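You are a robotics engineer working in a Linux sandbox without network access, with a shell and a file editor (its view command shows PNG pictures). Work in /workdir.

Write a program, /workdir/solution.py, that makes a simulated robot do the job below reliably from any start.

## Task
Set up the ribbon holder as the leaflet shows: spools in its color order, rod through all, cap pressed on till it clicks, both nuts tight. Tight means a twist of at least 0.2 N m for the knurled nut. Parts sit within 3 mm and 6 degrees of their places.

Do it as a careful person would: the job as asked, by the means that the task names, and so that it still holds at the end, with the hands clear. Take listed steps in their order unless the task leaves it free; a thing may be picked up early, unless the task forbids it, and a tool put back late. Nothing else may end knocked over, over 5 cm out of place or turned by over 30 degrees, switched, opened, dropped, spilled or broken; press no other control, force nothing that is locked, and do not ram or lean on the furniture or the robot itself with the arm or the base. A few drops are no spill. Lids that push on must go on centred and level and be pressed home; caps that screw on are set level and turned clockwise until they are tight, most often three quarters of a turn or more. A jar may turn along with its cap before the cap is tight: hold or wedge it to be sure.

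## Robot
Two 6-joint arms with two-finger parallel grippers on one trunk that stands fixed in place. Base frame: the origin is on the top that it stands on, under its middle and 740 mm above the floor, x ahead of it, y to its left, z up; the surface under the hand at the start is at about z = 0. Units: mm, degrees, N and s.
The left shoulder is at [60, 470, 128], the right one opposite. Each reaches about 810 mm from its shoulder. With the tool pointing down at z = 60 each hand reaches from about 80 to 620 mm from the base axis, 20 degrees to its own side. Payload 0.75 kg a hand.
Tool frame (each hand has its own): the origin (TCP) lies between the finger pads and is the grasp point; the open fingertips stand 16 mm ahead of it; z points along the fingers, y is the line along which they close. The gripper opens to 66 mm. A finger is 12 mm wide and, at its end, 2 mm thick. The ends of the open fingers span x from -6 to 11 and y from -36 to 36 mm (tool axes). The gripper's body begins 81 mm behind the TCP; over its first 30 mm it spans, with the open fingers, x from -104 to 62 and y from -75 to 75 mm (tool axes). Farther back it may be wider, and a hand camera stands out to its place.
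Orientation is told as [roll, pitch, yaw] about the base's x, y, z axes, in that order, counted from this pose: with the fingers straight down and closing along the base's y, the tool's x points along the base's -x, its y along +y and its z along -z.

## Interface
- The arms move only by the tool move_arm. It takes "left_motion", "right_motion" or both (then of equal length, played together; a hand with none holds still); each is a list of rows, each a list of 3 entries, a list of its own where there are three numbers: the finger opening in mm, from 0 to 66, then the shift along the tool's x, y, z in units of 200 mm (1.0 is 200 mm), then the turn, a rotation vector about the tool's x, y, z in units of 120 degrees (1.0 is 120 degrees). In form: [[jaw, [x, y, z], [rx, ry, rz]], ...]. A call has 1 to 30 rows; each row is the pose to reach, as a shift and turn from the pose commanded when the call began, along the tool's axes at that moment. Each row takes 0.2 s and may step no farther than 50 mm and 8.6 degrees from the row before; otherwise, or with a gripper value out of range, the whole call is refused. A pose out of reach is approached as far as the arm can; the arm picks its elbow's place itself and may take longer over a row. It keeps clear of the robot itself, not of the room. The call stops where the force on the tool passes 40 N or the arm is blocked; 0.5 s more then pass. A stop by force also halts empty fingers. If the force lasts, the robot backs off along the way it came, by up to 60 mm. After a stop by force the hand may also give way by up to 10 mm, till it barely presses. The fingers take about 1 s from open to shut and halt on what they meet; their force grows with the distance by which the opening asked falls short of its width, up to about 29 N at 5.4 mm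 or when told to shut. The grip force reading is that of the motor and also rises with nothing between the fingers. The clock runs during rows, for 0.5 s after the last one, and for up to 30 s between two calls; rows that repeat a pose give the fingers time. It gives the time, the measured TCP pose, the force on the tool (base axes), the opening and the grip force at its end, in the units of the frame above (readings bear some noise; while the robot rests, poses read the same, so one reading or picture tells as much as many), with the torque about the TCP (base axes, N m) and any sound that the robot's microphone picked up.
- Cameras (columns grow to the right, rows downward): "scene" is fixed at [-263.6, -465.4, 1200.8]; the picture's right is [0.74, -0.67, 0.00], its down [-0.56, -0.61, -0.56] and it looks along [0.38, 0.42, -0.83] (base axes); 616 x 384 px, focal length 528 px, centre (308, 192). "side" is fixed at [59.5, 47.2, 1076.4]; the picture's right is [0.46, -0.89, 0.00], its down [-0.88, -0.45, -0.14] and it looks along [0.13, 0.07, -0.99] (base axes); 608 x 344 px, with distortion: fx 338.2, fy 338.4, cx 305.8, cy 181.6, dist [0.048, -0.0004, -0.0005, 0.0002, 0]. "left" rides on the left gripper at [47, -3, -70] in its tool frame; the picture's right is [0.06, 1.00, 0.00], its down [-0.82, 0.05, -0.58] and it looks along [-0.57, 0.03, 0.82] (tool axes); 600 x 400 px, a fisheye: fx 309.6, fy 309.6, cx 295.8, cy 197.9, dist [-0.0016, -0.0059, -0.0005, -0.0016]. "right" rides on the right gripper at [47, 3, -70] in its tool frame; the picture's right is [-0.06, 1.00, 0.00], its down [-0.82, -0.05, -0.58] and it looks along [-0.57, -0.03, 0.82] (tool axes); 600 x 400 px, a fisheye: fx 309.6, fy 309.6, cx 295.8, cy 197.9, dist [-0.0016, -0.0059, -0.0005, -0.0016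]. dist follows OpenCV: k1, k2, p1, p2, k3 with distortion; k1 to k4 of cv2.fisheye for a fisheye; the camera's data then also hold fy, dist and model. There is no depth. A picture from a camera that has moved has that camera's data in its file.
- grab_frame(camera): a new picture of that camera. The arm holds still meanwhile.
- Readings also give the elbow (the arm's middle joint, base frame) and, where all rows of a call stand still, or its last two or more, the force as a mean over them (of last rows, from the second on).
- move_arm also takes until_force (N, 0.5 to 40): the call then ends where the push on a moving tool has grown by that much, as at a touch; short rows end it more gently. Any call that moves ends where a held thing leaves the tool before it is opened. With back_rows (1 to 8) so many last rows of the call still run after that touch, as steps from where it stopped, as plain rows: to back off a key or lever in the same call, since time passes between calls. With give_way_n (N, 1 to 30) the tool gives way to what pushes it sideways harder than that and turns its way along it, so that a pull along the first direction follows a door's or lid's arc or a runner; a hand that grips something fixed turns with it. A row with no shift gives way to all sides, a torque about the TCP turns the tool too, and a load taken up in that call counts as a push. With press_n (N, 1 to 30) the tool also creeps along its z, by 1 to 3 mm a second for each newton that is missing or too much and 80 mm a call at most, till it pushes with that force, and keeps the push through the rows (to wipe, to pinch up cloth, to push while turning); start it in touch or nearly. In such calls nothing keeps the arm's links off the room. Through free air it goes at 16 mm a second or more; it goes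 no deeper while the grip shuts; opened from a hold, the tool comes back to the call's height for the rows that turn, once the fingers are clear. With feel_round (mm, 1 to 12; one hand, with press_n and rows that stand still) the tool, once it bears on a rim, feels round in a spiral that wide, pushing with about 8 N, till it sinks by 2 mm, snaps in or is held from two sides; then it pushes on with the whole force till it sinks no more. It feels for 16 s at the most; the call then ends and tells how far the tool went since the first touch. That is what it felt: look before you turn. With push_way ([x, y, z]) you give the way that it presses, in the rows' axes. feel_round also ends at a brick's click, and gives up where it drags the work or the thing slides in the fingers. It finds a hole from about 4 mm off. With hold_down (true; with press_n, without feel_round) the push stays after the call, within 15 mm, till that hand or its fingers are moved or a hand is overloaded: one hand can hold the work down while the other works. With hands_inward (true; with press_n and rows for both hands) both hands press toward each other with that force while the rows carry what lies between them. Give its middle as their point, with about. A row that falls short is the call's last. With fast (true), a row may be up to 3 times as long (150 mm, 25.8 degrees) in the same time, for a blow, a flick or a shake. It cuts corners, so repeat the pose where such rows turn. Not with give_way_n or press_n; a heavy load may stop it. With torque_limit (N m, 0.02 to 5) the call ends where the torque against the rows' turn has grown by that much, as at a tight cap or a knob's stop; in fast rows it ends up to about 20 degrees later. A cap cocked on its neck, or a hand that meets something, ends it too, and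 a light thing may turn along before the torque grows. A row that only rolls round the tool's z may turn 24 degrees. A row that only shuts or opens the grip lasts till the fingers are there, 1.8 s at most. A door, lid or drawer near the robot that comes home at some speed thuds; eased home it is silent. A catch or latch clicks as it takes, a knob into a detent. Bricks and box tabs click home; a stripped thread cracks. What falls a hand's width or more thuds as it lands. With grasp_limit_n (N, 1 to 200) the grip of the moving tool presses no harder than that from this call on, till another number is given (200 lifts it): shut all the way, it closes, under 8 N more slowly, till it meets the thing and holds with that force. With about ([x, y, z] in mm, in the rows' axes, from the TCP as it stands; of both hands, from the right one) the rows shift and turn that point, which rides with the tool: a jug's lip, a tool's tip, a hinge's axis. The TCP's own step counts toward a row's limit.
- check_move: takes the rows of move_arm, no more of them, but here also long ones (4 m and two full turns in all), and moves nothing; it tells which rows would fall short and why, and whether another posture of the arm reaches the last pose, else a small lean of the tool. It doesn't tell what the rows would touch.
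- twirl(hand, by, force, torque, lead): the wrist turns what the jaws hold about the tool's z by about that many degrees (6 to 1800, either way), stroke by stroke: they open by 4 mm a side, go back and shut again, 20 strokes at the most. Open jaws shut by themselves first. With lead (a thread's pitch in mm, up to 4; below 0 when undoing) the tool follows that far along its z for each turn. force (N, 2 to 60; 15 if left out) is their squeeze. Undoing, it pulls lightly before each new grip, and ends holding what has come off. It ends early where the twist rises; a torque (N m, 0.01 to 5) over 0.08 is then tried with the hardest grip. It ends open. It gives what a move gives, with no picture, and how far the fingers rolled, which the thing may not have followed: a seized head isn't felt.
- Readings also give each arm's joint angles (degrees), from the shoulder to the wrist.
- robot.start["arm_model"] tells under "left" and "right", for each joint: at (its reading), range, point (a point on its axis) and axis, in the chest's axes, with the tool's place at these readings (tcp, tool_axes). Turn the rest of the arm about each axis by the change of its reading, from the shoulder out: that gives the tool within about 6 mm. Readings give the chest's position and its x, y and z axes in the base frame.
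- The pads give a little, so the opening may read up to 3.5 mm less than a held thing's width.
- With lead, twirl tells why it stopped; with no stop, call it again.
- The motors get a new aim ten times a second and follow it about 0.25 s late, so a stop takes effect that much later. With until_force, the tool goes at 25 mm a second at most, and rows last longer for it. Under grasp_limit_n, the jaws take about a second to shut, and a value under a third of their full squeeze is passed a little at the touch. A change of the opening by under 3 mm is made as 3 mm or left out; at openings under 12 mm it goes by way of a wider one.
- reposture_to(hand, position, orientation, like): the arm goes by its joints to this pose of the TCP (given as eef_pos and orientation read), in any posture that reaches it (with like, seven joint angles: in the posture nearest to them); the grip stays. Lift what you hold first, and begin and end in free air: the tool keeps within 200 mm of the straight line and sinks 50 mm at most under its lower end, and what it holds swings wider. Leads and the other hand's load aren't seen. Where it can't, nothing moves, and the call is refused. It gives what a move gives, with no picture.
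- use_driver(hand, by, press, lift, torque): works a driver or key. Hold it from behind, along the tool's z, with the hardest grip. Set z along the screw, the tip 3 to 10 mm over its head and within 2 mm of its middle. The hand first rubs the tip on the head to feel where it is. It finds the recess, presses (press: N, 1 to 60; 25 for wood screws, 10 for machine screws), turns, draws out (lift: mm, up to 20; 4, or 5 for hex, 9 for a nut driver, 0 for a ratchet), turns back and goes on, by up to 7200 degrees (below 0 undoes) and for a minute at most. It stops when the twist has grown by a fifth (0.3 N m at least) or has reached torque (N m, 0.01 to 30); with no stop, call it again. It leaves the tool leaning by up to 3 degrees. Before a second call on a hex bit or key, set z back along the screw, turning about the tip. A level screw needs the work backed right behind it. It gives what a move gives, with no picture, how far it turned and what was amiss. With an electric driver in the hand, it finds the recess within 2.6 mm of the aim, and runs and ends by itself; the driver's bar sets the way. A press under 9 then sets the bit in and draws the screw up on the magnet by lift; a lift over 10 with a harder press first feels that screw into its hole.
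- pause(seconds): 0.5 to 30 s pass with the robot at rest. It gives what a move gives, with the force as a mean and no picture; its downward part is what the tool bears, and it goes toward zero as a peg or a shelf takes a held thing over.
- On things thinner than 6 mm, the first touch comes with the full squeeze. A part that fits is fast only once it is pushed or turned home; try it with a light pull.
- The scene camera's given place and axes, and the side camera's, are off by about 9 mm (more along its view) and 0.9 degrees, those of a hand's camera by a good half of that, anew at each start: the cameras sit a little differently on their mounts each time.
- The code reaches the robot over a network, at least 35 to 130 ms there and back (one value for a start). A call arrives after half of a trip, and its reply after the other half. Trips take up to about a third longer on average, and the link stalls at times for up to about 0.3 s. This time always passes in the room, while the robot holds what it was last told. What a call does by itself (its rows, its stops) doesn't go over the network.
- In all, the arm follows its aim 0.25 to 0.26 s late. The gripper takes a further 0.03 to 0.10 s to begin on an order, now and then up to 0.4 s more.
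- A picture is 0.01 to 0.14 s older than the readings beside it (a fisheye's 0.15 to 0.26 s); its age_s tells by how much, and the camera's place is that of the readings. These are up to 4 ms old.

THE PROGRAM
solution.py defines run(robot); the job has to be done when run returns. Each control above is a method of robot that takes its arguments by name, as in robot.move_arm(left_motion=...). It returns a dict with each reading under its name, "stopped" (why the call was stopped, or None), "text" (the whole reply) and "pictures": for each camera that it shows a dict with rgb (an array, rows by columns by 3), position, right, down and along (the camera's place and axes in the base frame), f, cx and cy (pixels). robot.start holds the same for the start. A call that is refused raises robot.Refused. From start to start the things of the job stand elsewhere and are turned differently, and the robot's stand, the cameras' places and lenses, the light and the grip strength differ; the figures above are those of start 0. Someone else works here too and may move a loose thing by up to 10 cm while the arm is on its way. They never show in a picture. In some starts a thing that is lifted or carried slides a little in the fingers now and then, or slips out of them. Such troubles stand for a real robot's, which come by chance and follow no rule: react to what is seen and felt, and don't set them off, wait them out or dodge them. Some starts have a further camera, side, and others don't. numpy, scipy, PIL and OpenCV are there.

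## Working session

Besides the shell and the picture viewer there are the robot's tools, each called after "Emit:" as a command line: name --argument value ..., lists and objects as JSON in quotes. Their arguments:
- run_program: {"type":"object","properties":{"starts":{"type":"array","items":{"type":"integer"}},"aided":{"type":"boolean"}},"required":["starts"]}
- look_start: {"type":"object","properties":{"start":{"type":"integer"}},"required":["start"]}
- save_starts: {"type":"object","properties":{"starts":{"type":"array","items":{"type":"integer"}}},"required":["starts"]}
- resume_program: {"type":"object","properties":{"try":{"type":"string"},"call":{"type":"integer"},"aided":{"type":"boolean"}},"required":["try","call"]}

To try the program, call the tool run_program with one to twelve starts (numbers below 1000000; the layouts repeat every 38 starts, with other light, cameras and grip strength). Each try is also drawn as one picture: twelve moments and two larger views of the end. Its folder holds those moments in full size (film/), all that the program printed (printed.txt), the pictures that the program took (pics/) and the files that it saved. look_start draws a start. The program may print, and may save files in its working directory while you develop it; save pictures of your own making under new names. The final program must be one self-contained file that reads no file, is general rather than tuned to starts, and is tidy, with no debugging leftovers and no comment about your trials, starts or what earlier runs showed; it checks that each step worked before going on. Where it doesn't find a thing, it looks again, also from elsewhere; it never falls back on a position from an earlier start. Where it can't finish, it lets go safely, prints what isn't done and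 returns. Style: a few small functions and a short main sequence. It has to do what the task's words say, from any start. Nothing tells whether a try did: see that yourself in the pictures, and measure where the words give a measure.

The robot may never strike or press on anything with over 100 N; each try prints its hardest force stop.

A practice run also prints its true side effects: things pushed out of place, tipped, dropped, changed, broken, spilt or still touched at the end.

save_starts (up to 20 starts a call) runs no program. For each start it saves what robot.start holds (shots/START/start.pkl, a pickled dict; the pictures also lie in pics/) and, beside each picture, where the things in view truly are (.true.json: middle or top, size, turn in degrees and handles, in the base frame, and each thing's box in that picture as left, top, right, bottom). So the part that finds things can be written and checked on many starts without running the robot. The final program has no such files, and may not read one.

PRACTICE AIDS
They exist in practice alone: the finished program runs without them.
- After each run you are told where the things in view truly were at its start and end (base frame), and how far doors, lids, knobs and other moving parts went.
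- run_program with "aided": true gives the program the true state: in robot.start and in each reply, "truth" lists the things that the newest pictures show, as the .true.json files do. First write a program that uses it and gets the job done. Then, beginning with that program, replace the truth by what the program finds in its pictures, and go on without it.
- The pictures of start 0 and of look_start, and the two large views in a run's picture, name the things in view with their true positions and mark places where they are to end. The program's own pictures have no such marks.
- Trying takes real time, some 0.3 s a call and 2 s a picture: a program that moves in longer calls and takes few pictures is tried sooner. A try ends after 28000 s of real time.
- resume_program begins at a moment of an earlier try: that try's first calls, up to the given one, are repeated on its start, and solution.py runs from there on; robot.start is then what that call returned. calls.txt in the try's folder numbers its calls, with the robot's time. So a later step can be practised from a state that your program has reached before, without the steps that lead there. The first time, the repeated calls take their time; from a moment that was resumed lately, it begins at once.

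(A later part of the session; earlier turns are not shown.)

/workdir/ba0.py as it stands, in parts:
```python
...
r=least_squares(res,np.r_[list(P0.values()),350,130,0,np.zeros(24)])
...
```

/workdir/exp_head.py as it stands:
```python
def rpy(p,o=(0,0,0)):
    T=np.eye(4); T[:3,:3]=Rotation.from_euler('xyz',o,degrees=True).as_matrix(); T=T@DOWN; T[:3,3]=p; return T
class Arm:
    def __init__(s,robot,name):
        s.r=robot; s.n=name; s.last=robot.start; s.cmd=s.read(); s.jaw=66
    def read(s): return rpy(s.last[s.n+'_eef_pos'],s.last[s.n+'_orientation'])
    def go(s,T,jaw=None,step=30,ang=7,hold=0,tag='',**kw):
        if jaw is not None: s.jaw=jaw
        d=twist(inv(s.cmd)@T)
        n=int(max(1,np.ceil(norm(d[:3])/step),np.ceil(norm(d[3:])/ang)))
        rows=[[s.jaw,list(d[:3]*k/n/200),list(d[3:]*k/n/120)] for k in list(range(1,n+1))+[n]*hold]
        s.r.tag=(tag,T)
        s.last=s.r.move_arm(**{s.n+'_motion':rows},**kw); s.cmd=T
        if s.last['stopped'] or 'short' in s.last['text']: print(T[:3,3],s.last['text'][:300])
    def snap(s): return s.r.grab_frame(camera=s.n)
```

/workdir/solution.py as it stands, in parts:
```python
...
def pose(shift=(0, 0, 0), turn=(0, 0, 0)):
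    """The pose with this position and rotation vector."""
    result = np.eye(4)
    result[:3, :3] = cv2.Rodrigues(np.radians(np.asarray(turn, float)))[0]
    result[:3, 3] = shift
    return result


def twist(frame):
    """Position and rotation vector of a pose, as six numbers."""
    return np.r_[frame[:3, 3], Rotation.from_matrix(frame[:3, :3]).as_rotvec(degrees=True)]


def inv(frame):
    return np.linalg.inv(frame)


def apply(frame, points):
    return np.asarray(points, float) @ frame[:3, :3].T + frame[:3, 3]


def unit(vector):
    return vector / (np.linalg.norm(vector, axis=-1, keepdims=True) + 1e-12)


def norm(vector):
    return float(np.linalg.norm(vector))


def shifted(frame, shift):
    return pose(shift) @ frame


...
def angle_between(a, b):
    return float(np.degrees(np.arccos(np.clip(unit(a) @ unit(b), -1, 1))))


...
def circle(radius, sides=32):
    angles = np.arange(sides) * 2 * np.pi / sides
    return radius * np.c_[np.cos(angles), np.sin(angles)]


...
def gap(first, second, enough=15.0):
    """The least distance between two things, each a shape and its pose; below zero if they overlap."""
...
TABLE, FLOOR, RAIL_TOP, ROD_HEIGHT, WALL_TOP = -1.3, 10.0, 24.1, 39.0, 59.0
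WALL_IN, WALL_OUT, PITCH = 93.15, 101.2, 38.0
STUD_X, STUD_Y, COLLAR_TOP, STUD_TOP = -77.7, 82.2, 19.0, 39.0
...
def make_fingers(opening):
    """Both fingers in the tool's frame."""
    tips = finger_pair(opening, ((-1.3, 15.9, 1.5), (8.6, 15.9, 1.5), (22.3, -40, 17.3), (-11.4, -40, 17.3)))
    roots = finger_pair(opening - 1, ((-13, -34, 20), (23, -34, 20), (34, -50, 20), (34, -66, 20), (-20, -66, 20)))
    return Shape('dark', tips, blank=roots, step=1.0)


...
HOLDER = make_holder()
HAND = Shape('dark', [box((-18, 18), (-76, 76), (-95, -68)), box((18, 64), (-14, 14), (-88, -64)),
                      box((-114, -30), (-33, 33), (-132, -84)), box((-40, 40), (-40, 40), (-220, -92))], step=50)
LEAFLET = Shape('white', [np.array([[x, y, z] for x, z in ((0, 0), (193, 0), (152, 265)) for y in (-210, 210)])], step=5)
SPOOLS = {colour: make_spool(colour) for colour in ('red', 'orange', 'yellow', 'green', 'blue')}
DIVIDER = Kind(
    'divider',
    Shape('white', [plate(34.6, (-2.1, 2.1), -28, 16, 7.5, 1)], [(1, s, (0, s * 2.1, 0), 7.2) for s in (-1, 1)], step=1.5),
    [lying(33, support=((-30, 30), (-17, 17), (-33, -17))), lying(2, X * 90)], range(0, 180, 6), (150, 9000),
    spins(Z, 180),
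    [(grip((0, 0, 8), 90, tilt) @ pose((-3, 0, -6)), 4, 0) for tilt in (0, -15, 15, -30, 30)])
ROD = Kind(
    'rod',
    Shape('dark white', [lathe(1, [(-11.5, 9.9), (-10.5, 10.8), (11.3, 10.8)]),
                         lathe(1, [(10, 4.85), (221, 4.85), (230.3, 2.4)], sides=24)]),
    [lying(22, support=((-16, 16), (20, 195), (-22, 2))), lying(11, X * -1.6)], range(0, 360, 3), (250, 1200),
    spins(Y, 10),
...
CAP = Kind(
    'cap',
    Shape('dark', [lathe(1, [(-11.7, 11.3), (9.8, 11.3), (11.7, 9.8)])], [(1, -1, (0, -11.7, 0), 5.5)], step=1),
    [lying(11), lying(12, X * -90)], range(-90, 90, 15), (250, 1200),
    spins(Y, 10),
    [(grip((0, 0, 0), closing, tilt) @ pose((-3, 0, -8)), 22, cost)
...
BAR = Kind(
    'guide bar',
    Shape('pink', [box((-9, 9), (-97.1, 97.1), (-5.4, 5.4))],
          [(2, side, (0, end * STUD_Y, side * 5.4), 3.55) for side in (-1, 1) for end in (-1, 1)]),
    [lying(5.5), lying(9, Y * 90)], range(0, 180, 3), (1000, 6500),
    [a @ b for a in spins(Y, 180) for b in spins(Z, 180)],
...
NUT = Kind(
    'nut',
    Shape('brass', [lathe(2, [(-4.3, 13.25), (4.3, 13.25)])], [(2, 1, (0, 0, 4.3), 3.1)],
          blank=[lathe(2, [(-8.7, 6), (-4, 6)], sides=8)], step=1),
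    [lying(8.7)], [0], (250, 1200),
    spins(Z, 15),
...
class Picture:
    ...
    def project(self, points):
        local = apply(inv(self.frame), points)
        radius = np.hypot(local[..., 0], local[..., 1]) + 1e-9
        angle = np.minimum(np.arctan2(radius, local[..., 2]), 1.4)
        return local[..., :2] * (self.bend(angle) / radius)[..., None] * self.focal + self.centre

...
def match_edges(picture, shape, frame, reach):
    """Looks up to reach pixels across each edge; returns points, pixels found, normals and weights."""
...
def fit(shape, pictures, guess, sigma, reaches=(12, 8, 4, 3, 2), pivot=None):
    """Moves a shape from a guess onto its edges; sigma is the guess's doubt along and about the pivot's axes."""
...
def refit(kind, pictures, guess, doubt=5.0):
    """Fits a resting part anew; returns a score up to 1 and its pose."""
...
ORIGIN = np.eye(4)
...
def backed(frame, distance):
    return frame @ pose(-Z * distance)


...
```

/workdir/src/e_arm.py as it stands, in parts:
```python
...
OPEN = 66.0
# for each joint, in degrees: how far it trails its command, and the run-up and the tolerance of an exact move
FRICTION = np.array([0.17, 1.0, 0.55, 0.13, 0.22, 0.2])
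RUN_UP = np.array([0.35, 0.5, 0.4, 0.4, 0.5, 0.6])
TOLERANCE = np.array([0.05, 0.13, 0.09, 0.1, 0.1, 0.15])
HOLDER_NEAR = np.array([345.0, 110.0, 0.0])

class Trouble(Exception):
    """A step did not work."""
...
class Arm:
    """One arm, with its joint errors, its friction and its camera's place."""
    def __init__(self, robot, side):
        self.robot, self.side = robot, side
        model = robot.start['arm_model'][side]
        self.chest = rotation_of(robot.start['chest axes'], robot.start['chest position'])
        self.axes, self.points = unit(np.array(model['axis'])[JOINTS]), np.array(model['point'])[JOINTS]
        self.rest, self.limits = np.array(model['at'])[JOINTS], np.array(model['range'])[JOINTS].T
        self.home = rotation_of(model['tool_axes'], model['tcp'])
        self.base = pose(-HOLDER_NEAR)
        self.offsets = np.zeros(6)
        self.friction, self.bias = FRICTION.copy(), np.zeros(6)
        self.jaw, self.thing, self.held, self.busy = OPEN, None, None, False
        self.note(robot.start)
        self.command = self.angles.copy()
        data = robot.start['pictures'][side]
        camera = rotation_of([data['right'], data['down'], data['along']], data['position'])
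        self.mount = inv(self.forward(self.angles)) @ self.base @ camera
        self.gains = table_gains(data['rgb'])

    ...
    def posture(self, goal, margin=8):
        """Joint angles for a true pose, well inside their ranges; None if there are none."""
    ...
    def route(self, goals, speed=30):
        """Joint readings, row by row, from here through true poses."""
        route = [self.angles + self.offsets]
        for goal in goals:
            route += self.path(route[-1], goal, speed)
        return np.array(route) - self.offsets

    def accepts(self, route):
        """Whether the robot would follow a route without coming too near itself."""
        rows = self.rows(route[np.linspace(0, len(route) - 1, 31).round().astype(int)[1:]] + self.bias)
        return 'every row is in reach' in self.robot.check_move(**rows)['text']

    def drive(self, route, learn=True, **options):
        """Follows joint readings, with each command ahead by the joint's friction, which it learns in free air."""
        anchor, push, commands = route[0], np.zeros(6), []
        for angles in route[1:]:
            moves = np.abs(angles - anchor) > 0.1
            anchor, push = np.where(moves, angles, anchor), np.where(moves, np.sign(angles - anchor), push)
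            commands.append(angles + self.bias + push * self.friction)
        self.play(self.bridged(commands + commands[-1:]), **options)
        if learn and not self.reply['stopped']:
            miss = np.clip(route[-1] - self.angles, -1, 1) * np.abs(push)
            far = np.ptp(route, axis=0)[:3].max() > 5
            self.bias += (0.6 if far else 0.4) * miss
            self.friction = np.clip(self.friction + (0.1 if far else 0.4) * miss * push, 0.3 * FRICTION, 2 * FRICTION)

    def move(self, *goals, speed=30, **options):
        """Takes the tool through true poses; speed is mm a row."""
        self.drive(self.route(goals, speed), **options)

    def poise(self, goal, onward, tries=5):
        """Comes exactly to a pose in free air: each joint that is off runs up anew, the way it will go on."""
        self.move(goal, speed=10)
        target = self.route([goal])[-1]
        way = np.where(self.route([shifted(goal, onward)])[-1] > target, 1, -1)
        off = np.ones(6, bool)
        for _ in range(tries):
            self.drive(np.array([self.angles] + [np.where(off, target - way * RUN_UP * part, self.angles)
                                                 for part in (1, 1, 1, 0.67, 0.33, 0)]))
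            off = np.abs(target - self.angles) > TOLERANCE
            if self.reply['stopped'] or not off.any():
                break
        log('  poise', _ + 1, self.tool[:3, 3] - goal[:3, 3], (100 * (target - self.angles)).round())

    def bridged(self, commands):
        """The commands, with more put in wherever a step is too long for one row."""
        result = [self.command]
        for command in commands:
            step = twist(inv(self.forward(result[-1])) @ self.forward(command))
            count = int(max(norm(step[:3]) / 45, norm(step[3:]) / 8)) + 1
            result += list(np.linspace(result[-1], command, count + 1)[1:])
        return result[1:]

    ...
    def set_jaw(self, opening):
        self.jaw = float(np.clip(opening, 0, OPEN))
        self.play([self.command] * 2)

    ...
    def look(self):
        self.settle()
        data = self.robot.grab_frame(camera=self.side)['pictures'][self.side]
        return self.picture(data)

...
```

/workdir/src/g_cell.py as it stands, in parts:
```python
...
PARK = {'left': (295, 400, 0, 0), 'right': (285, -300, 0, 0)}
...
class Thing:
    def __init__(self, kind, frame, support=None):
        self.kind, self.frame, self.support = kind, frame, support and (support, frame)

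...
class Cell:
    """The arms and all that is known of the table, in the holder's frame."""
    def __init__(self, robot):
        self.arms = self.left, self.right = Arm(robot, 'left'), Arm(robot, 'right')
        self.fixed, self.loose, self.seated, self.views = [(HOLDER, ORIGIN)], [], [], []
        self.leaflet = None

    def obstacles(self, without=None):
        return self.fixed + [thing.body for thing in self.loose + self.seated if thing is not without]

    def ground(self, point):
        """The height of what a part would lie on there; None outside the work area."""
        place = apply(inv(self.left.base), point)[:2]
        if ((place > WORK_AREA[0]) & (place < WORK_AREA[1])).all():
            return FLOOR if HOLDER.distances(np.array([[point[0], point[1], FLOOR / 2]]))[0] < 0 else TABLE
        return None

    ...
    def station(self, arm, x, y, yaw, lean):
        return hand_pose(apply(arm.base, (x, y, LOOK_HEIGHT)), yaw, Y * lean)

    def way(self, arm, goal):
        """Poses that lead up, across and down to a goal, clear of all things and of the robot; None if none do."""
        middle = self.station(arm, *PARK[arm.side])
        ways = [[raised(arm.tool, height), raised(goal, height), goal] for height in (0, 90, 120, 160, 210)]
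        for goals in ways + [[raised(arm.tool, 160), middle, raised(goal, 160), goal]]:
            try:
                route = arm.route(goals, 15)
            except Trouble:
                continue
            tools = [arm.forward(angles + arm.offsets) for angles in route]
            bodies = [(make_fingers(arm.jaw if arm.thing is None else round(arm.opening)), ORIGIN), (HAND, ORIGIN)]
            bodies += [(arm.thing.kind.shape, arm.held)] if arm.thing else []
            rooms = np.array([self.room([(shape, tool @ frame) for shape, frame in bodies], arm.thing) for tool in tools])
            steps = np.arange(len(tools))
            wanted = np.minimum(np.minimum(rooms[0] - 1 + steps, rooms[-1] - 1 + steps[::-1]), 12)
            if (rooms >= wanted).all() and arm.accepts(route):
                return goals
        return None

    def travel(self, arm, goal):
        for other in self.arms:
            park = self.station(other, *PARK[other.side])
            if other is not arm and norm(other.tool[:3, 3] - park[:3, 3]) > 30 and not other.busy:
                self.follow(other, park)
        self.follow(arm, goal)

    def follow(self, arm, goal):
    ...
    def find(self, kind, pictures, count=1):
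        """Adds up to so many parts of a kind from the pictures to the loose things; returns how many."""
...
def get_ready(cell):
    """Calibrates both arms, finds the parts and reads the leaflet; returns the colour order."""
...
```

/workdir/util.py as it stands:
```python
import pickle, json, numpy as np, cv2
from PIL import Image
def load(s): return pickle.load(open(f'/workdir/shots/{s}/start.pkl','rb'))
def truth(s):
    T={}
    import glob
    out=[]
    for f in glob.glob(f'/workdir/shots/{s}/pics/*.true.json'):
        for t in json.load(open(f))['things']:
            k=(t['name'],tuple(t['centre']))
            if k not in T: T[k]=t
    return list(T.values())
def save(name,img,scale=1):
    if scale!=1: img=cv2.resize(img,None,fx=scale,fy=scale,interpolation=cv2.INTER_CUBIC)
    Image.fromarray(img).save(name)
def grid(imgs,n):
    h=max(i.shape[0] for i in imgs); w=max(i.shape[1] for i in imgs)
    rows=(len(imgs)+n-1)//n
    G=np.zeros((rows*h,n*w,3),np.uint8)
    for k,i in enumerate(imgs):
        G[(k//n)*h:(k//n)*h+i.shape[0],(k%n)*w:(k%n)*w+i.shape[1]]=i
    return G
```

View /workdir/v/a.png

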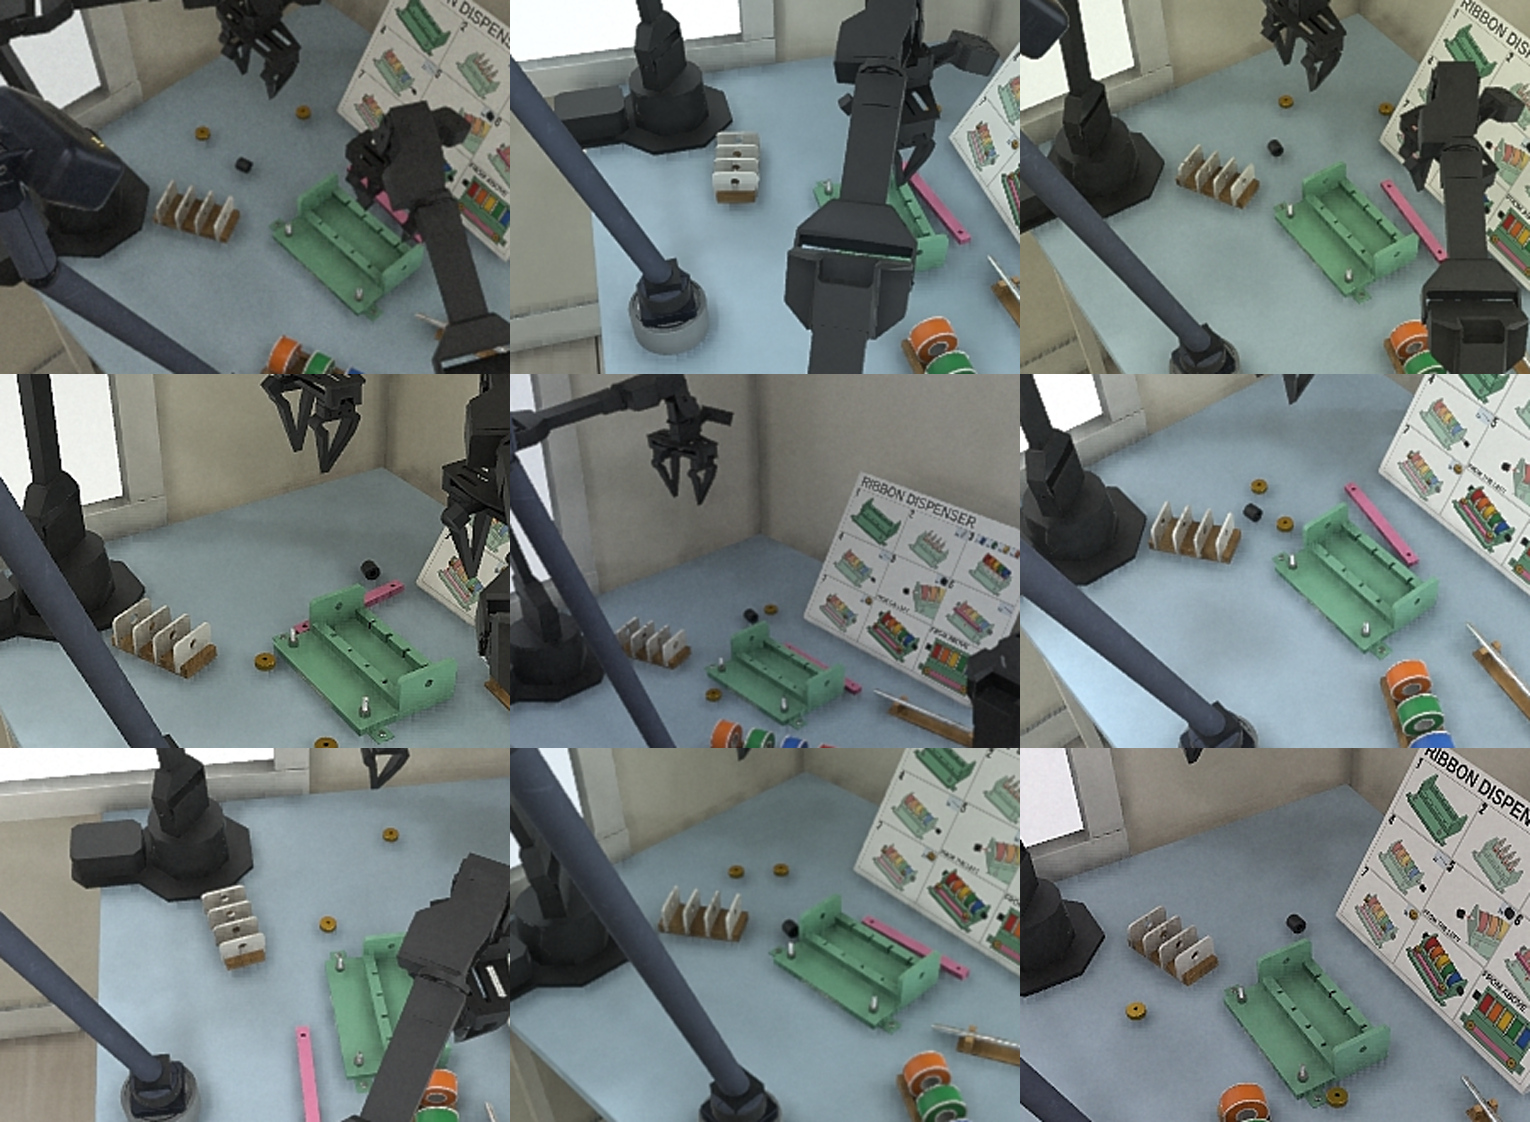

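```bash
cd /workdir && mkdir -p old && mv t[0-9]*.py ba0.py cal.pkl exp[1-5].py exp_head.py old/ && cp -r src old/src_1 && python - <<'E'
import re
p='src/e_arm.py'; s=open(p).read()
s=s.replace('''# for each joint, in degrees: how far it trails its command, and the run-up and the tolerance of an exact move
FRICTION = np.array([0.17, 1.0, 0.55, 0.13, 0.22, 0.2])
RUN_UP = np.array([0.35, 0.5, 0.4, 0.4, 0.5, 0.6])
TOLERANCE = np.array([0.05, 0.13, 0.09, 0.1, 0.1, 0.15])
''','''FRICTION = np.array([0.17, 1.0, 0.55, 0.13, 0.22, 0.2])  # how far each joint trails its command
''')
s=s.replace('''            self.bias += (0.6 if far else 0.4) * miss
            self.friction = np.clip(self.friction + (0.1 if far else 0.4) * miss * push, 0.3 * FRICTION, 2 * FRICTION)
''','''            self.bias += (0.5 if far else 0.3) * miss
            self.friction = np.clip(self.friction + 0.12 * miss * push, 0.4 * FRICTION, 1.7 * FRICTION)
''')
a=s.index('    def poise('); b=s.index('    def bridged(')
s=s[:a]+'''    def run_up(self, goal, back, tolerance=1.0, tries=3):
        """Comes to a pose in free air from some way back, again while it misses that line."""
        for _ in range(tries):
            self.move(shifted(goal, back), goal, speed=4)
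            if norm(np.cross(self.tool[:3, 3] - goal[:3, 3], unit(back))) < tolerance:
                break
        log('  run up', _ + 1, self.tool[:3, 3] - goal[:3, 3])

'''+s[b:]
open(p,'w').write(s)
E
cat > rec.py <<'E'
import pickle, time, traceback, base64
class Recorder:
    def __init__(s,robot): s._r=robot; s.start=robot.start; s.Refused=robot.Refused; s.n=0; s.last=robot.start; s.truth={}; _REC.append(s)
    def __getattr__(s,name):
        f=getattr(s._r,name)
        def call(**kw):
            try: r=f(**kw)
            finally: s.n+=1
            if 'clock' in r: s.last=r
            if r.get('truth'): s.truth=r['truth']
            t=r.get('text','')
            for line in t.split('\n'):
                if name!='check_move' and line.strip() and not line.startswith(('clock','left_','right_','chest')) and name!='grab_frame': log('  TEXT',name,line[:300])
            if name=='check_move' and 'every row is in reach' not in t: log('  CHECK',t[t.find('(row'):][:120].replace('\n',' '))
            return r
        return call
_LOG=[None]; _REC=[]; _KEPT=[0]; _T0=time.time()
def log(*a):
    if _LOG[0] is None: _LOG[0]=open('notes.txt','w',buffering=1); np.set_printoptions(suppress=True,linewidth=220,precision=1)
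    print('%4d'%(_REC[0].n if _REC else 0),*[round(float(x),2) if isinstance(x,(float,np.floating)) else x for x in a],file=_LOG[0])
def keep(tag,pic,items,s=2):
    im=cv2.resize(np.clip(pic.rgb*170,0,255).astype(np.uint8),None,fx=s,fy=s,interpolation=cv2.INTER_CUBIC)
    for sh,T in items:
        P,f,n,w=match_edges(pic,sh,T,2)
        px=pic.project(apply(T,P)) if len(P) else []
        for a,b,ww in zip(px,f,w):
            ok=ww>.3 and np.linalg.norm(a-b)<1
            cv2.circle(im,tuple(np.round(((a+.5)*s-.5)*16).astype(int).tolist()),16,(255,0,255) if ok else (255,0,0) if ww>.3 else (0,0,255),-1,cv2.LINE_AA,4)
    name='k%04d_%s'%(_REC[0].n,tag)
    cv2.imwrite(name+'.jpg',im[...,::-1])
    pickle.dump(dict(data=pic.data,frame=pic.frame,rgb=np.float16(pic.rgb),clear=pic.clear>.5,frames=[T for _,T in items],truth=_REC[0].truth),open(name+'.pkl','wb'))
_KINDS={k.name:k for k in (*SPOOLS.values(),DIVIDER,ROD,CAP,BAR,NUT)}
def checkpoint(cell,**extra):
    things=cell.loose+cell.seated
    th=lambda t:(t.kind.name,t.frame,t.support and t.support[1])
    arms=[{**{k:v for k,v in a.__dict__.items() if k not in('robot','reply','thing')},'thing':None if a.thing is None else things.index(a.thing)} for a in cell.arms]
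    sup=[(k.name,f) for sh,f in cell.fixed for k in _KINDS.values() if k.rests[0][1] is sh]
    pickle.dump(dict(n=_REC[0].n,arms=arms,loose=[th(t) for t in cell.loose],seated=[th(t) for t in cell.seated],leaflet=cell.leaflet,sup=sup,extra=extra),open('ck%04d.pkl'%_REC[0].n,'wb'))
    log('CHECKPOINT',extra,'real',round(time.time()-_T0),'clock',_REC[0].last['clock'])
def restore(robot):
    D=pickle.loads(base64.b64decode(_BLOB)); robot.n=D['n']
    cell=Cell.__new__(Cell); cell.views=[]
    def th(name,frame,sup):
        t=Thing(_KINDS[name],frame); t.support=None if sup is None else (t.kind.rests[0][1],sup); return t
    cell.loose=[th(*t) for t in D['loose']]; cell.seated=[th(*t) for t in D['seated']]; cell.leaflet=D['leaflet']
    cell.fixed=[(HOLDER,ORIGIN),(LEAFLET,cell.leaflet)]+[(_KINDS[n].rests[0][1],f) for n,f in D['sup']]
    arms=[]
    for d in D['arms']:
        a=Arm.__new__(Arm); a.__dict__.update(d); a.robot=robot; a.thing=None if d['thing'] is None else (cell.loose+cell.seated)[d['thing']]; a.reply=robot.start; arms.append(a)
    cell.arms=cell.left,cell.right=tuple(arms)
    return cell,D['extra']
_BLOB=None
E
cat > mk.sh <<'E'
#!/bin/bash
cd /workdir; cat src/*.py rec.py $1 > solution.py
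if [ -n "$2" ]; then echo "_BLOB='$(base64 -w0 $2)'" >> solution.py; fi
python -c "import solution"
E
cat > src/h_handle.py <<'E'


# ---------------------------------------------------------------- picking and placing

STANDOFF = 45.0


def jaw_for(width):
    return min(OPEN, round(width + 12))


def holds(cell, arm, thing, frame, grip):
    """The ways to have a thing in this grip at a pose, as (cost, the thing's pose), the cheapest first."""
    hold, width, _ = grip
    hand = (make_fingers(jaw_for(width)), HAND)
    frames = [frame @ symmetry for symmetry in thing.kind.symmetries]
    leans = [angle_between((each @ hold)[:3, 2], -Z) for each in frames]
    rated = []
    for index in np.argsort(leans):
        lean, tool = leans[index], frames[index] @ hold
        if lean > min([62] + [cost + 10 for cost, _ in rated]):
            break
        tools = tool, backed(tool, STANDOFF / 2), backed(tool, STANDOFF), shifted(tool, Z * STANDOFF)
        postures = [arm.posture(each) for each in tools[::3]]
        if all(angles is not None for angles in postures):
            room = min(cell.room([(shape, each) for shape in hand], thing) for each in tools)
            strain = max(0, 35 - postures[1][2]) + abs(postures[0][5]) / 20
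            if room > 0.3:
                rated.append((lean + strain + 12 * max(0, 2.5 - room) + max(0, 8 - room), frames[index]))
    return sorted(rated, key=lambda each: each[0])


def plans(cell, thing, start, goal, arms=None):
    """The ways in which one arm can take a thing from one pose to another: (cost, arm, grip, start, goal)."""
    found = []
    for arm in arms or cell.arms:
        near = all(norm((frame[:3, 3] - arm.shoulder)[:2]) < 740 for frame in (start, goal))
        for grip in thing.kind.grips if near else ():
            ends = holds(cell, arm, thing, goal, grip)
            starts = holds(cell, arm, thing, start, grip) if ends else []
            found += [(first + last + grip[2], arm, grip, begin, end) for first, begin in starts[:6] for last, end in ends[:1]]
    return sorted(found, key=lambda plan: plan[0])


def grasp(cell, thing, options):
    """Shuts a hand on a thing by the first plan that the robot accepts; returns the arm and the goal planned."""
    for cost, arm, (hold, width, _), start, goal in options[:12]:
        tool = start @ hold
        cell.make_room(arm)
        if cell.way(arm, backed(tool, STANDOFF), tool):
            break
        log('  refused', twist(tool))
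    else:
        raise Trouble(f'no arm can take the {thing.kind.name}')
    log('pick', thing.kind.name, arm.side, 'cost', round(cost), twist(tool))
    cell.travel(arm, backed(tool, STANDOFF))
    picture = cell.look(arm)
    score, thing.frame = refit(thing.kind, [picture], start)
    log('  seen', score, twist(thing.frame)[:3] - twist(start)[:3], twist(thing.frame @ inv(start))[3:])
    keep('seen', picture, [thing.body])
    if score < 0.2:
        raise Trouble(f'the {thing.kind.name} is not where it was')
    tool = thing.frame @ hold
    arm.jaw = float(jaw_for(width))
    arm.run_up(backed(tool, 22), -15 * tool[:3, 2], 1.5, 2)
    arm.move(tool, speed=5)
    arm.set_jaw(0)
    slip = twist(inv(arm.tool) @ tool)
    log('  closed', arm.opening, slip, arm.force)
    if not width - 4.5 < arm.opening < width + 2:
        raise Trouble(f'the {thing.kind.name} was missed')
    arm.thing, arm.held = thing, pose(slip[:3] * [1, 0, 1], slip[3:] * [0, 1, 0]) @ inv(hold)
    return arm, goal


def pick(cell, thing, options):
    arm, goal = grasp(cell, thing, options)
    if thing.kind is DIVIDER:
        draw_out(cell, arm)
    arm.move(shifted(arm.tool, Z * 30), speed=8)
    return arm, goal


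def draw_out(cell, arm):
    """Slides the dividers' block, by the divider in the hand, until the arm has room to take each of them."""
    normal = unit(arm.thing.frame[:3, 1] * [1, 1, 0])
    normal *= np.sign(normal @ (arm.thing.frame[:3, 3] - arm.shoulder))
    row = [thing for thing in cell.loose if thing.kind is DIVIDER and thing.support]
    for distance in range(0, 41, 4):
        if all(norm((thing.frame[:3, 3] + distance * normal - arm.shoulder)[:2]) > 175 for thing in row):
            break
    if distance and arm.thing.support and not cell.drawn:
        log('  draw', distance)
        start = arm.tool[:3, 3]
        arm.move(shifted(arm.tool, normal * (distance + 1)), speed=3, learn=False)
        for thing in row:
            shift = normal * (normal @ (arm.tool[:3, 3] - start) - 1)
            thing.frame, thing.support[1][:] = shifted(thing.frame, shift), shifted(thing.support[1], shift)
        cell.drawn = True


def miss_of(arm, frame):
    """How far the held thing is from a pose: shift and turn, along the holder's axes."""
    now = arm.tool @ arm.held
    return np.r_[now[:3, 3] - frame[:3, 3], twist(now @ inv(frame))[3:]]


def sight(cell, arm, doubt=(2, 0.5, 2, 1, 3, 1)):
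    """Looks at the held thing and the holder; returns the holder's pose as the arm would have to take it."""
    picture, shape = cell.look(arm), arm.thing.kind.shape
    picture.hiding = []
    found = fit(shape, [picture], arm.tool @ arm.held, doubt, (12, 8, 4, 3, 2), arm.tool)
    change = twist(inv(arm.tool) @ found.frame @ inv(arm.held))
    arm.held = inv(arm.tool) @ found.frame
    picture.hiding = [(shape, found.frame)] + [thing.body for thing in cell.seated]
    holder = fit(HOLDER, [picture], ORIGIN, (1, 1, 1, 0.3, 0.3, 0.3), (4, 3, 2), pose(arm.tool[:3, 3]))
    log('  sight', found.share, found.count, change, '| holder', holder.share, holder.count,
        twist(holder.frame @ pose(arm.tool[:3, 3])) - np.r_[arm.tool[:3, 3], 0, 0, 0])
    keep('sight', picture, [(shape, found.frame), (HOLDER, holder.frame)])
    return holder.frame


def spots(cell, thing):
    """Poses in which a thing could lie on the table between the arms, the roomiest and handiest first."""
    rated = []
    for rest, support in thing.kind.rests:
        for x, y, yaw in np.mgrid[140:421:20, -120:121:30, 0:180:45].reshape(3, -1).T if support is None else ():
            frame = pose(apply(cell.left.base, (x, y, 0)) * [1, 1, 0] + Z * TABLE, Z * yaw) @ rest
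            room = min(gap((thing.kind.shape, frame), other, 35) for other in cell.obstacles(thing))
            if room > 8 and cell.ground(frame[:3, 3]) == TABLE:
                rated.append((np.hypot(x - 240, 2 * y) / 10 + yaw / 45 - room, frame))
        if rated:
            break
    return [frame for _, frame in sorted(rated, key=lambda each: each[0])]


def lay_down(cell, arm, frame):
    tool = frame @ inv(arm.held)
    cell.travel(arm, shifted(tool, Z * 25))
    arm.move(shifted(tool, Z * 8), speed=4)
    arm.move(shifted(tool, -Z), speed=3, learn=False)
    log('  laid', miss_of(arm, frame), arm.force)
    let_go(arm).support = None


def fetch(cell, thing, seat):
    """Gets a thing into a hand that can seat it, by way of the table if need be."""
    options = plans(cell, thing, thing.frame, seat)
    if not options or options[0][0] > 90:
        for spot in spots(cell, thing)[:12]:
            second = plans(cell, thing, spot, seat)
            first = second and plans(cell, thing, thing.frame, spot)
            if first:
                lay_down(cell, *pick(cell, thing, first))
                options = plans(cell, thing, thing.frame, seat)
                break
    return pick(cell, thing, options)


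def let_go(arm):
    thing, arm.thing = arm.thing, None
    thing.frame = arm.tool @ arm.held
    arm.set_jaw(jaw_for(arm.opening))
    arm.move(backed(arm.tool, STANDOFF), speed=10)
    arm.set_jaw(OPEN)
    return thing


def check(cell, arm, thing, seat):
    picture = cell.look(arm)
    picture.hiding += [other.body for other in cell.seated]
    found = fit(thing.kind.shape, [picture], seat, (3, 3, 3, 3, 3, 3))
    log('  check', found.share, found.count, found.frame[:3, 3] - seat[:3, 3], twist(found.frame @ inv(seat))[3:])
    keep('check', picture, [(thing.kind.shape, found.frame)])
    cell.loose.remove(thing)
    cell.seated.append(thing)


def set_in(cell, arm, seat, depth):
    """Lowers the held thing into a seat that is so deep."""
    cell.travel(arm, shifted(seat, Z * (depth + 14)) @ inv(arm.held))
    for attempt in range(12):
        if attempt % 3 == 0:
            place = sight(cell, arm) @ seat
        tool = place @ inv(arm.held)
        arm.run_up(shifted(tool, Z * (depth + 4)), Z * 10, 1.2, 2)
        arm.move(shifted(tool, Z * (depth - 6)), speed=3, learn=False)
        log('  entering', miss_of(arm, place), arm.force)
        if miss_of(arm, place)[2] < depth - 2.8:
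            break
        arm.move(shifted(tool, Z * (depth + 14)), speed=4, learn=False)
    else:
        raise Trouble(f'the {arm.thing.kind.name} does not go in')
    arm.move(shifted(tool, -Z), speed=4, learn=False)
    log('  down', miss_of(arm, place), arm.force)
    check(cell, arm, let_go(arm), place)
E
cat > src/i_steps.py <<'E'


# ---------------------------------------------------------------- the steps

ROD_SEAT = pose((0, -WALL_OUT - 11.4, ROD_HEIGHT))
CAP_SEAT = pose((0, WALL_OUT + 12, ROD_HEIGHT))
BAR_SEAT = pose((STUD_X, 0, COLLAR_TOP + 5.4))
ROD_LENGTH = 230.3


def thread_rod(cell, arm, seat):
    def tool_at(tip):
        """The tool's pose with the rod's tip at that y and its head a little high while there is room for that."""
        point = apply(seat, Y * ROD_LENGTH)
        line = pose(point + Y * (tip - point[1]), X * -np.interp(tip, (-WALL_OUT, -40), (1.2, 0)))
        return holder @ line @ shifted(seat, -point) @ inv(arm.held)

    def tip_now():
        return apply(inv(holder) @ arm.tool @ arm.held, Y * ROD_LENGTH)

    holder = ORIGIN
    cell.travel(arm, shifted(tool_at(-WALL_OUT - 20), Z * 8))
    for _ in range(2):
        holder = sight(cell, arm, (1, 0.5, 1, 1, 4, 1.5))
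        arm.run_up(tool_at(-WALL_OUT - 8), -12 * Y)
        log('  tip', tip_now())
    for tip in (-85, -45, 0, 45, 85, 105, 117.7):
        arm.move(tool_at(tip), speed=5)
        log('  tip', tip, tip_now(), 'head', (arm.tool @ arm.held)[:3, 3], arm.force)
        if tip_now()[1] < tip - 8:
            keep('stuck', cell.look(arm), [(ROD.shape, arm.tool @ arm.held)])
            raise Trouble('the rod is stuck')
    check(cell, arm, let_go(arm), holder @ seat)
E
python - <<'E'
p='/workdir/src/g_cell.py'; s=open(p).read()
s=s.replace('''    def way(self, arm, goal):
        """Poses that lead up, across and down to a goal, clear of all things and of the robot; None if none do."""''','''    def way(self, arm, goal, *beyond):
        """Poses that lead up, across and down to a goal, clear of all things and of the robot; None if none do."""''')
s=s.replace("if (rooms >= wanted).all() and arm.accepts(route):\n                return goals","if (rooms >= wanted).all() and arm.accepts(arm.route([*goals, *beyond], 15)):\n                return goals")
s=s.replace('''    def travel(self, arm, goal):
        for other in self.arms:
            park = self.station(other, *PARK[other.side])
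            if other is not arm and norm(other.tool[:3, 3] - park[:3, 3]) > 30 and not other.busy:
                self.follow(other, park)
        self.follow(arm, goal)
''','''    def make_room(self, arm):
        """Parks the other arm, unless it holds something."""
        for other in self.arms:
            park = self.station(other, *PARK[other.side])
            if other is not arm and other.thing is None and norm(other.tool[:3, 3] - park[:3, 3]) > 30:
                self.follow(other, park)

    def travel(self, arm, goal):
        self.make_room(arm)
        self.follow(arm, goal)
''')
s=s.replace("        self.leaflet = None\n","        self.leaflet, self.drawn = None, False\n")
s=s.replace("support and (support, frame)","support and (support, frame.copy())")
open(p,'w').write(s)
p='/workdir/src/e_arm.py'; s=open(p).read()
s=s.replace("self.jaw, self.thing, self.held, self.busy = OPEN, None, None, False","self.jaw, self.thing, self.held = OPEN, None, None")
open(p,'w').write(s)
p='/workdir/rec.py'; s=open(p).read()
s=s.replace("cell.views=[]","cell.views=[]; cell.drawn=D['extra'].get('step',0)>0")
open(p,'w').write(s)
E
cat > exp6.py <<'E'
def run(robot):
    robot=Recorder(robot)
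    try:
        if _BLOB: cell,extra=restore(robot); order=extra['order']; first=extra['step']
        else:
            cell=Cell(robot); order=get_ready(cell); first=0; checkpoint(cell,order=order,step=0)
        steps=[(DIVIDER,pose((0,y,38)),set_in,RAIL_TOP-FLOOR) for y in (-57,-19,19,57)]
        steps+=[(SPOOLS[c],pose((0,y,37.2)),set_in,48) for c,y in zip(order,(76,38,0,-38,-76))]
        steps+=[(ROD,ROD_SEAT,thread_rod)]
        for i,(kind,seat,how,*a) in list(enumerate(steps))[first:]:
            thing=max([t for t in cell.loose if t.kind is kind],key=lambda t:norm(t.frame[:3,3]-cell.left.shoulder))
            arm,goal=fetch(cell,thing,seat); how(cell,arm,goal,*a); checkpoint(cell,order=order,step=i+1)
    except Exception: log(traceback.format_exc())
E
./mk.sh exp6.py
```

```text
(no output)
```

Emit:
run_program --starts '[0,2]'

```text
start 0: the program ran to its end; ended at 585 s after 374 calls; force stops 0; side effects: none; picture: runs/016_start0/film.png
truly, at the start (base frame, mm): spool divider middle [158.0, 368.0, 27.0], turned -61.0 degrees; spool divider middle [174.0, 338.0, 27.0], turned -61.0 degrees; spool divider middle [191.0, 308.0, 27.0], turned -61.0 degrees; spool divider middle [207.0, 279.0, 27.0], turned -61.0 degrees; small ribbon spool middle [168.0, -135.0, 33.0], turned -160.0 degrees; small ribbon spool middle [112.0, 20.0, 33.0], turned -160.0 degrees; small ribbon spool middle [187.0, -186.0, 33.0], turned -160.0 degrees; small ribbon spool middle [131.0, -31.0, 33.0], turned -160.0 degrees; small ribbon spool middle [149.0, -83.0, 33.0], turned -160.0 degrees; spool rod middle [355.0, -167.0, 22.0], turned -158.0 degrees; guide bar middle [436.0, 134.0, 6.0], turned -96.0 degrees; rod cap middle [309.0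, 354.0, 11.0], turned -156.0 degrees; knurled nut middle [468.0, 377.0, 7.0], turned 56.0 degrees; knurled nut middle [303.0, 461.0, 7.0], turned 140.0 degrees; divider block middle [183.0, 323.0, 8.0], turned -61.0 degrees; spool cradle middle [148.0, -83.0, 7.0], turned -70.0 degrees
truly, at the end (base frame, mm): spool divider middle [348.0, 167.0, 34.0], turned -90.0 degrees; spool divider middle [348.0, 129.0, 34.0], turned -90.0 degrees; spool divider middle [349.0, 91.0, 34.0], turned -90.0 degrees; spool divider middle [347.0, 54.0, 34.0], turned -90.0 degrees; small ribbon spool middle [347.0, 185.0, 40.0], turned 0.0 degrees; small ribbon spool middle [350.0, 147.0, 40.0], turned -180.0 degrees; small ribbon spool middle [347.0, 108.0, 40.0], turned 0.0 degrees; small ribbon spool middle [350.0, 71.0, 40.0], turned -178.0 degrees; small ribbon spool middle [351.0, 39.0, 57.0], turned -101.0 degrees; spool rod middle [355.0, -167.0, 22.0], turned -158.0 degrees; guide bar middle [436.0, 134.0, 6.0], turned -96.0 degrees; rod cap middle [309.0, 354.0, 11.0], turned -156.0 degrees; knurled nut middle [468.0, 377.0, 7.0], turned 56.0 degrees; knurled nut middle [303.0, 461.0, 7.0], turned 140.0 degrees; rod rest middle [356.0, -169.0, 12.0], turned -68.0 degrees; globe collar middle [418.0, -495.0, 8.0], turned -90.0 degrees

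start 2: the program ran to its end; ended at 377 s after 254 calls; force stops 0; side effects: none; picture: runs/016_start2/film.png
truly, at the start (base frame, mm): spool divider middle [223.0, 330.0, 27.0], turned -98.0 degrees; spool divider middle [218.0, 296.0, 27.0], turned -98.0 degrees; spool divider middle [213.0, 262.0, 27.0], turned -98.0 degrees; spool divider middle [208.0, 229.0, 27.0], turned -98.0 degrees; small ribbon spool middle [162.0, -263.0, 33.0], turned -171.0 degrees; small ribbon spool middle [137.0, -100.0, 33.0], turned -171.0 degrees; small ribbon spool middle [171.0, -317.0, 33.0], turned -171.0 degrees; small ribbon spool middle [145.0, -154.0, 33.0], turned -171.0 degrees; small ribbon spool middle [154.0, -209.0, 33.0], turned -171.0 degrees; spool rod middle [382.0, -214.0, 22.0], turned 175.0 degrees; guide bar middle [420.0, 71.0, 6.0], turned 78.0 degrees; rod cap middle [447.0, 261.0, 11.0], turned -171.0 degrees; knurled nut middle [474.0, 390.0, 7.0], turned -97.0 degrees; knurled nut middle [288.0, 389.0, 7.0], turned -45.0 degrees; rod rest middle [383.0, -216.0, 12.0], turned -95.0 degrees; leaflet middle [593.0, 44.0, 133.0], turned -95.0 degrees
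truly, at the end (base frame, mm): spool divider middle [349.0, 167.0, 34.0], turned -90.0 degrees; spool divider middle [348.0, 129.0, 34.0], turned -90.0 degrees; spool divider middle [348.0, 91.0, 34.0], turned -90.0 degrees; spool divider middle [348.0, 53.0, 34.0], turned -90.0 degrees; small ribbon spool middle [347.0, 184.0, 40.0], turned -180.0 degrees; small ribbon spool middle [137.0, -100.0, 33.0], turned -171.0 degrees; small ribbon spool middle [171.0, -317.0, 33.0], turned -171.0 degrees; small ribbon spool middle [145.0, -154.0, 33.0], turned -171.0 degrees; small ribbon spool middle [154.0, -209.0, 33.0], turned -171.0 degrees; spool rod middle [382.0, -214.0, 22.0], turned 175.0 degrees; guide bar middle [420.0, 71.0, 6.0], turned 78.0 degrees; rod cap middle [447.0, 261.0, 11.0], turned -171.0 degrees; knurled nut middle [474.0, 390.0, 7.0], turned -97.0 degrees; knurled nut middle [288.0, 389.0, 7.0], turned -45.0 degrees; divider block middle [215.0, 281.0, 8.0], turned -99.0 degrees; rod rest middle [383.0, -216.0, 12.0], turned -95.0 degrees
```

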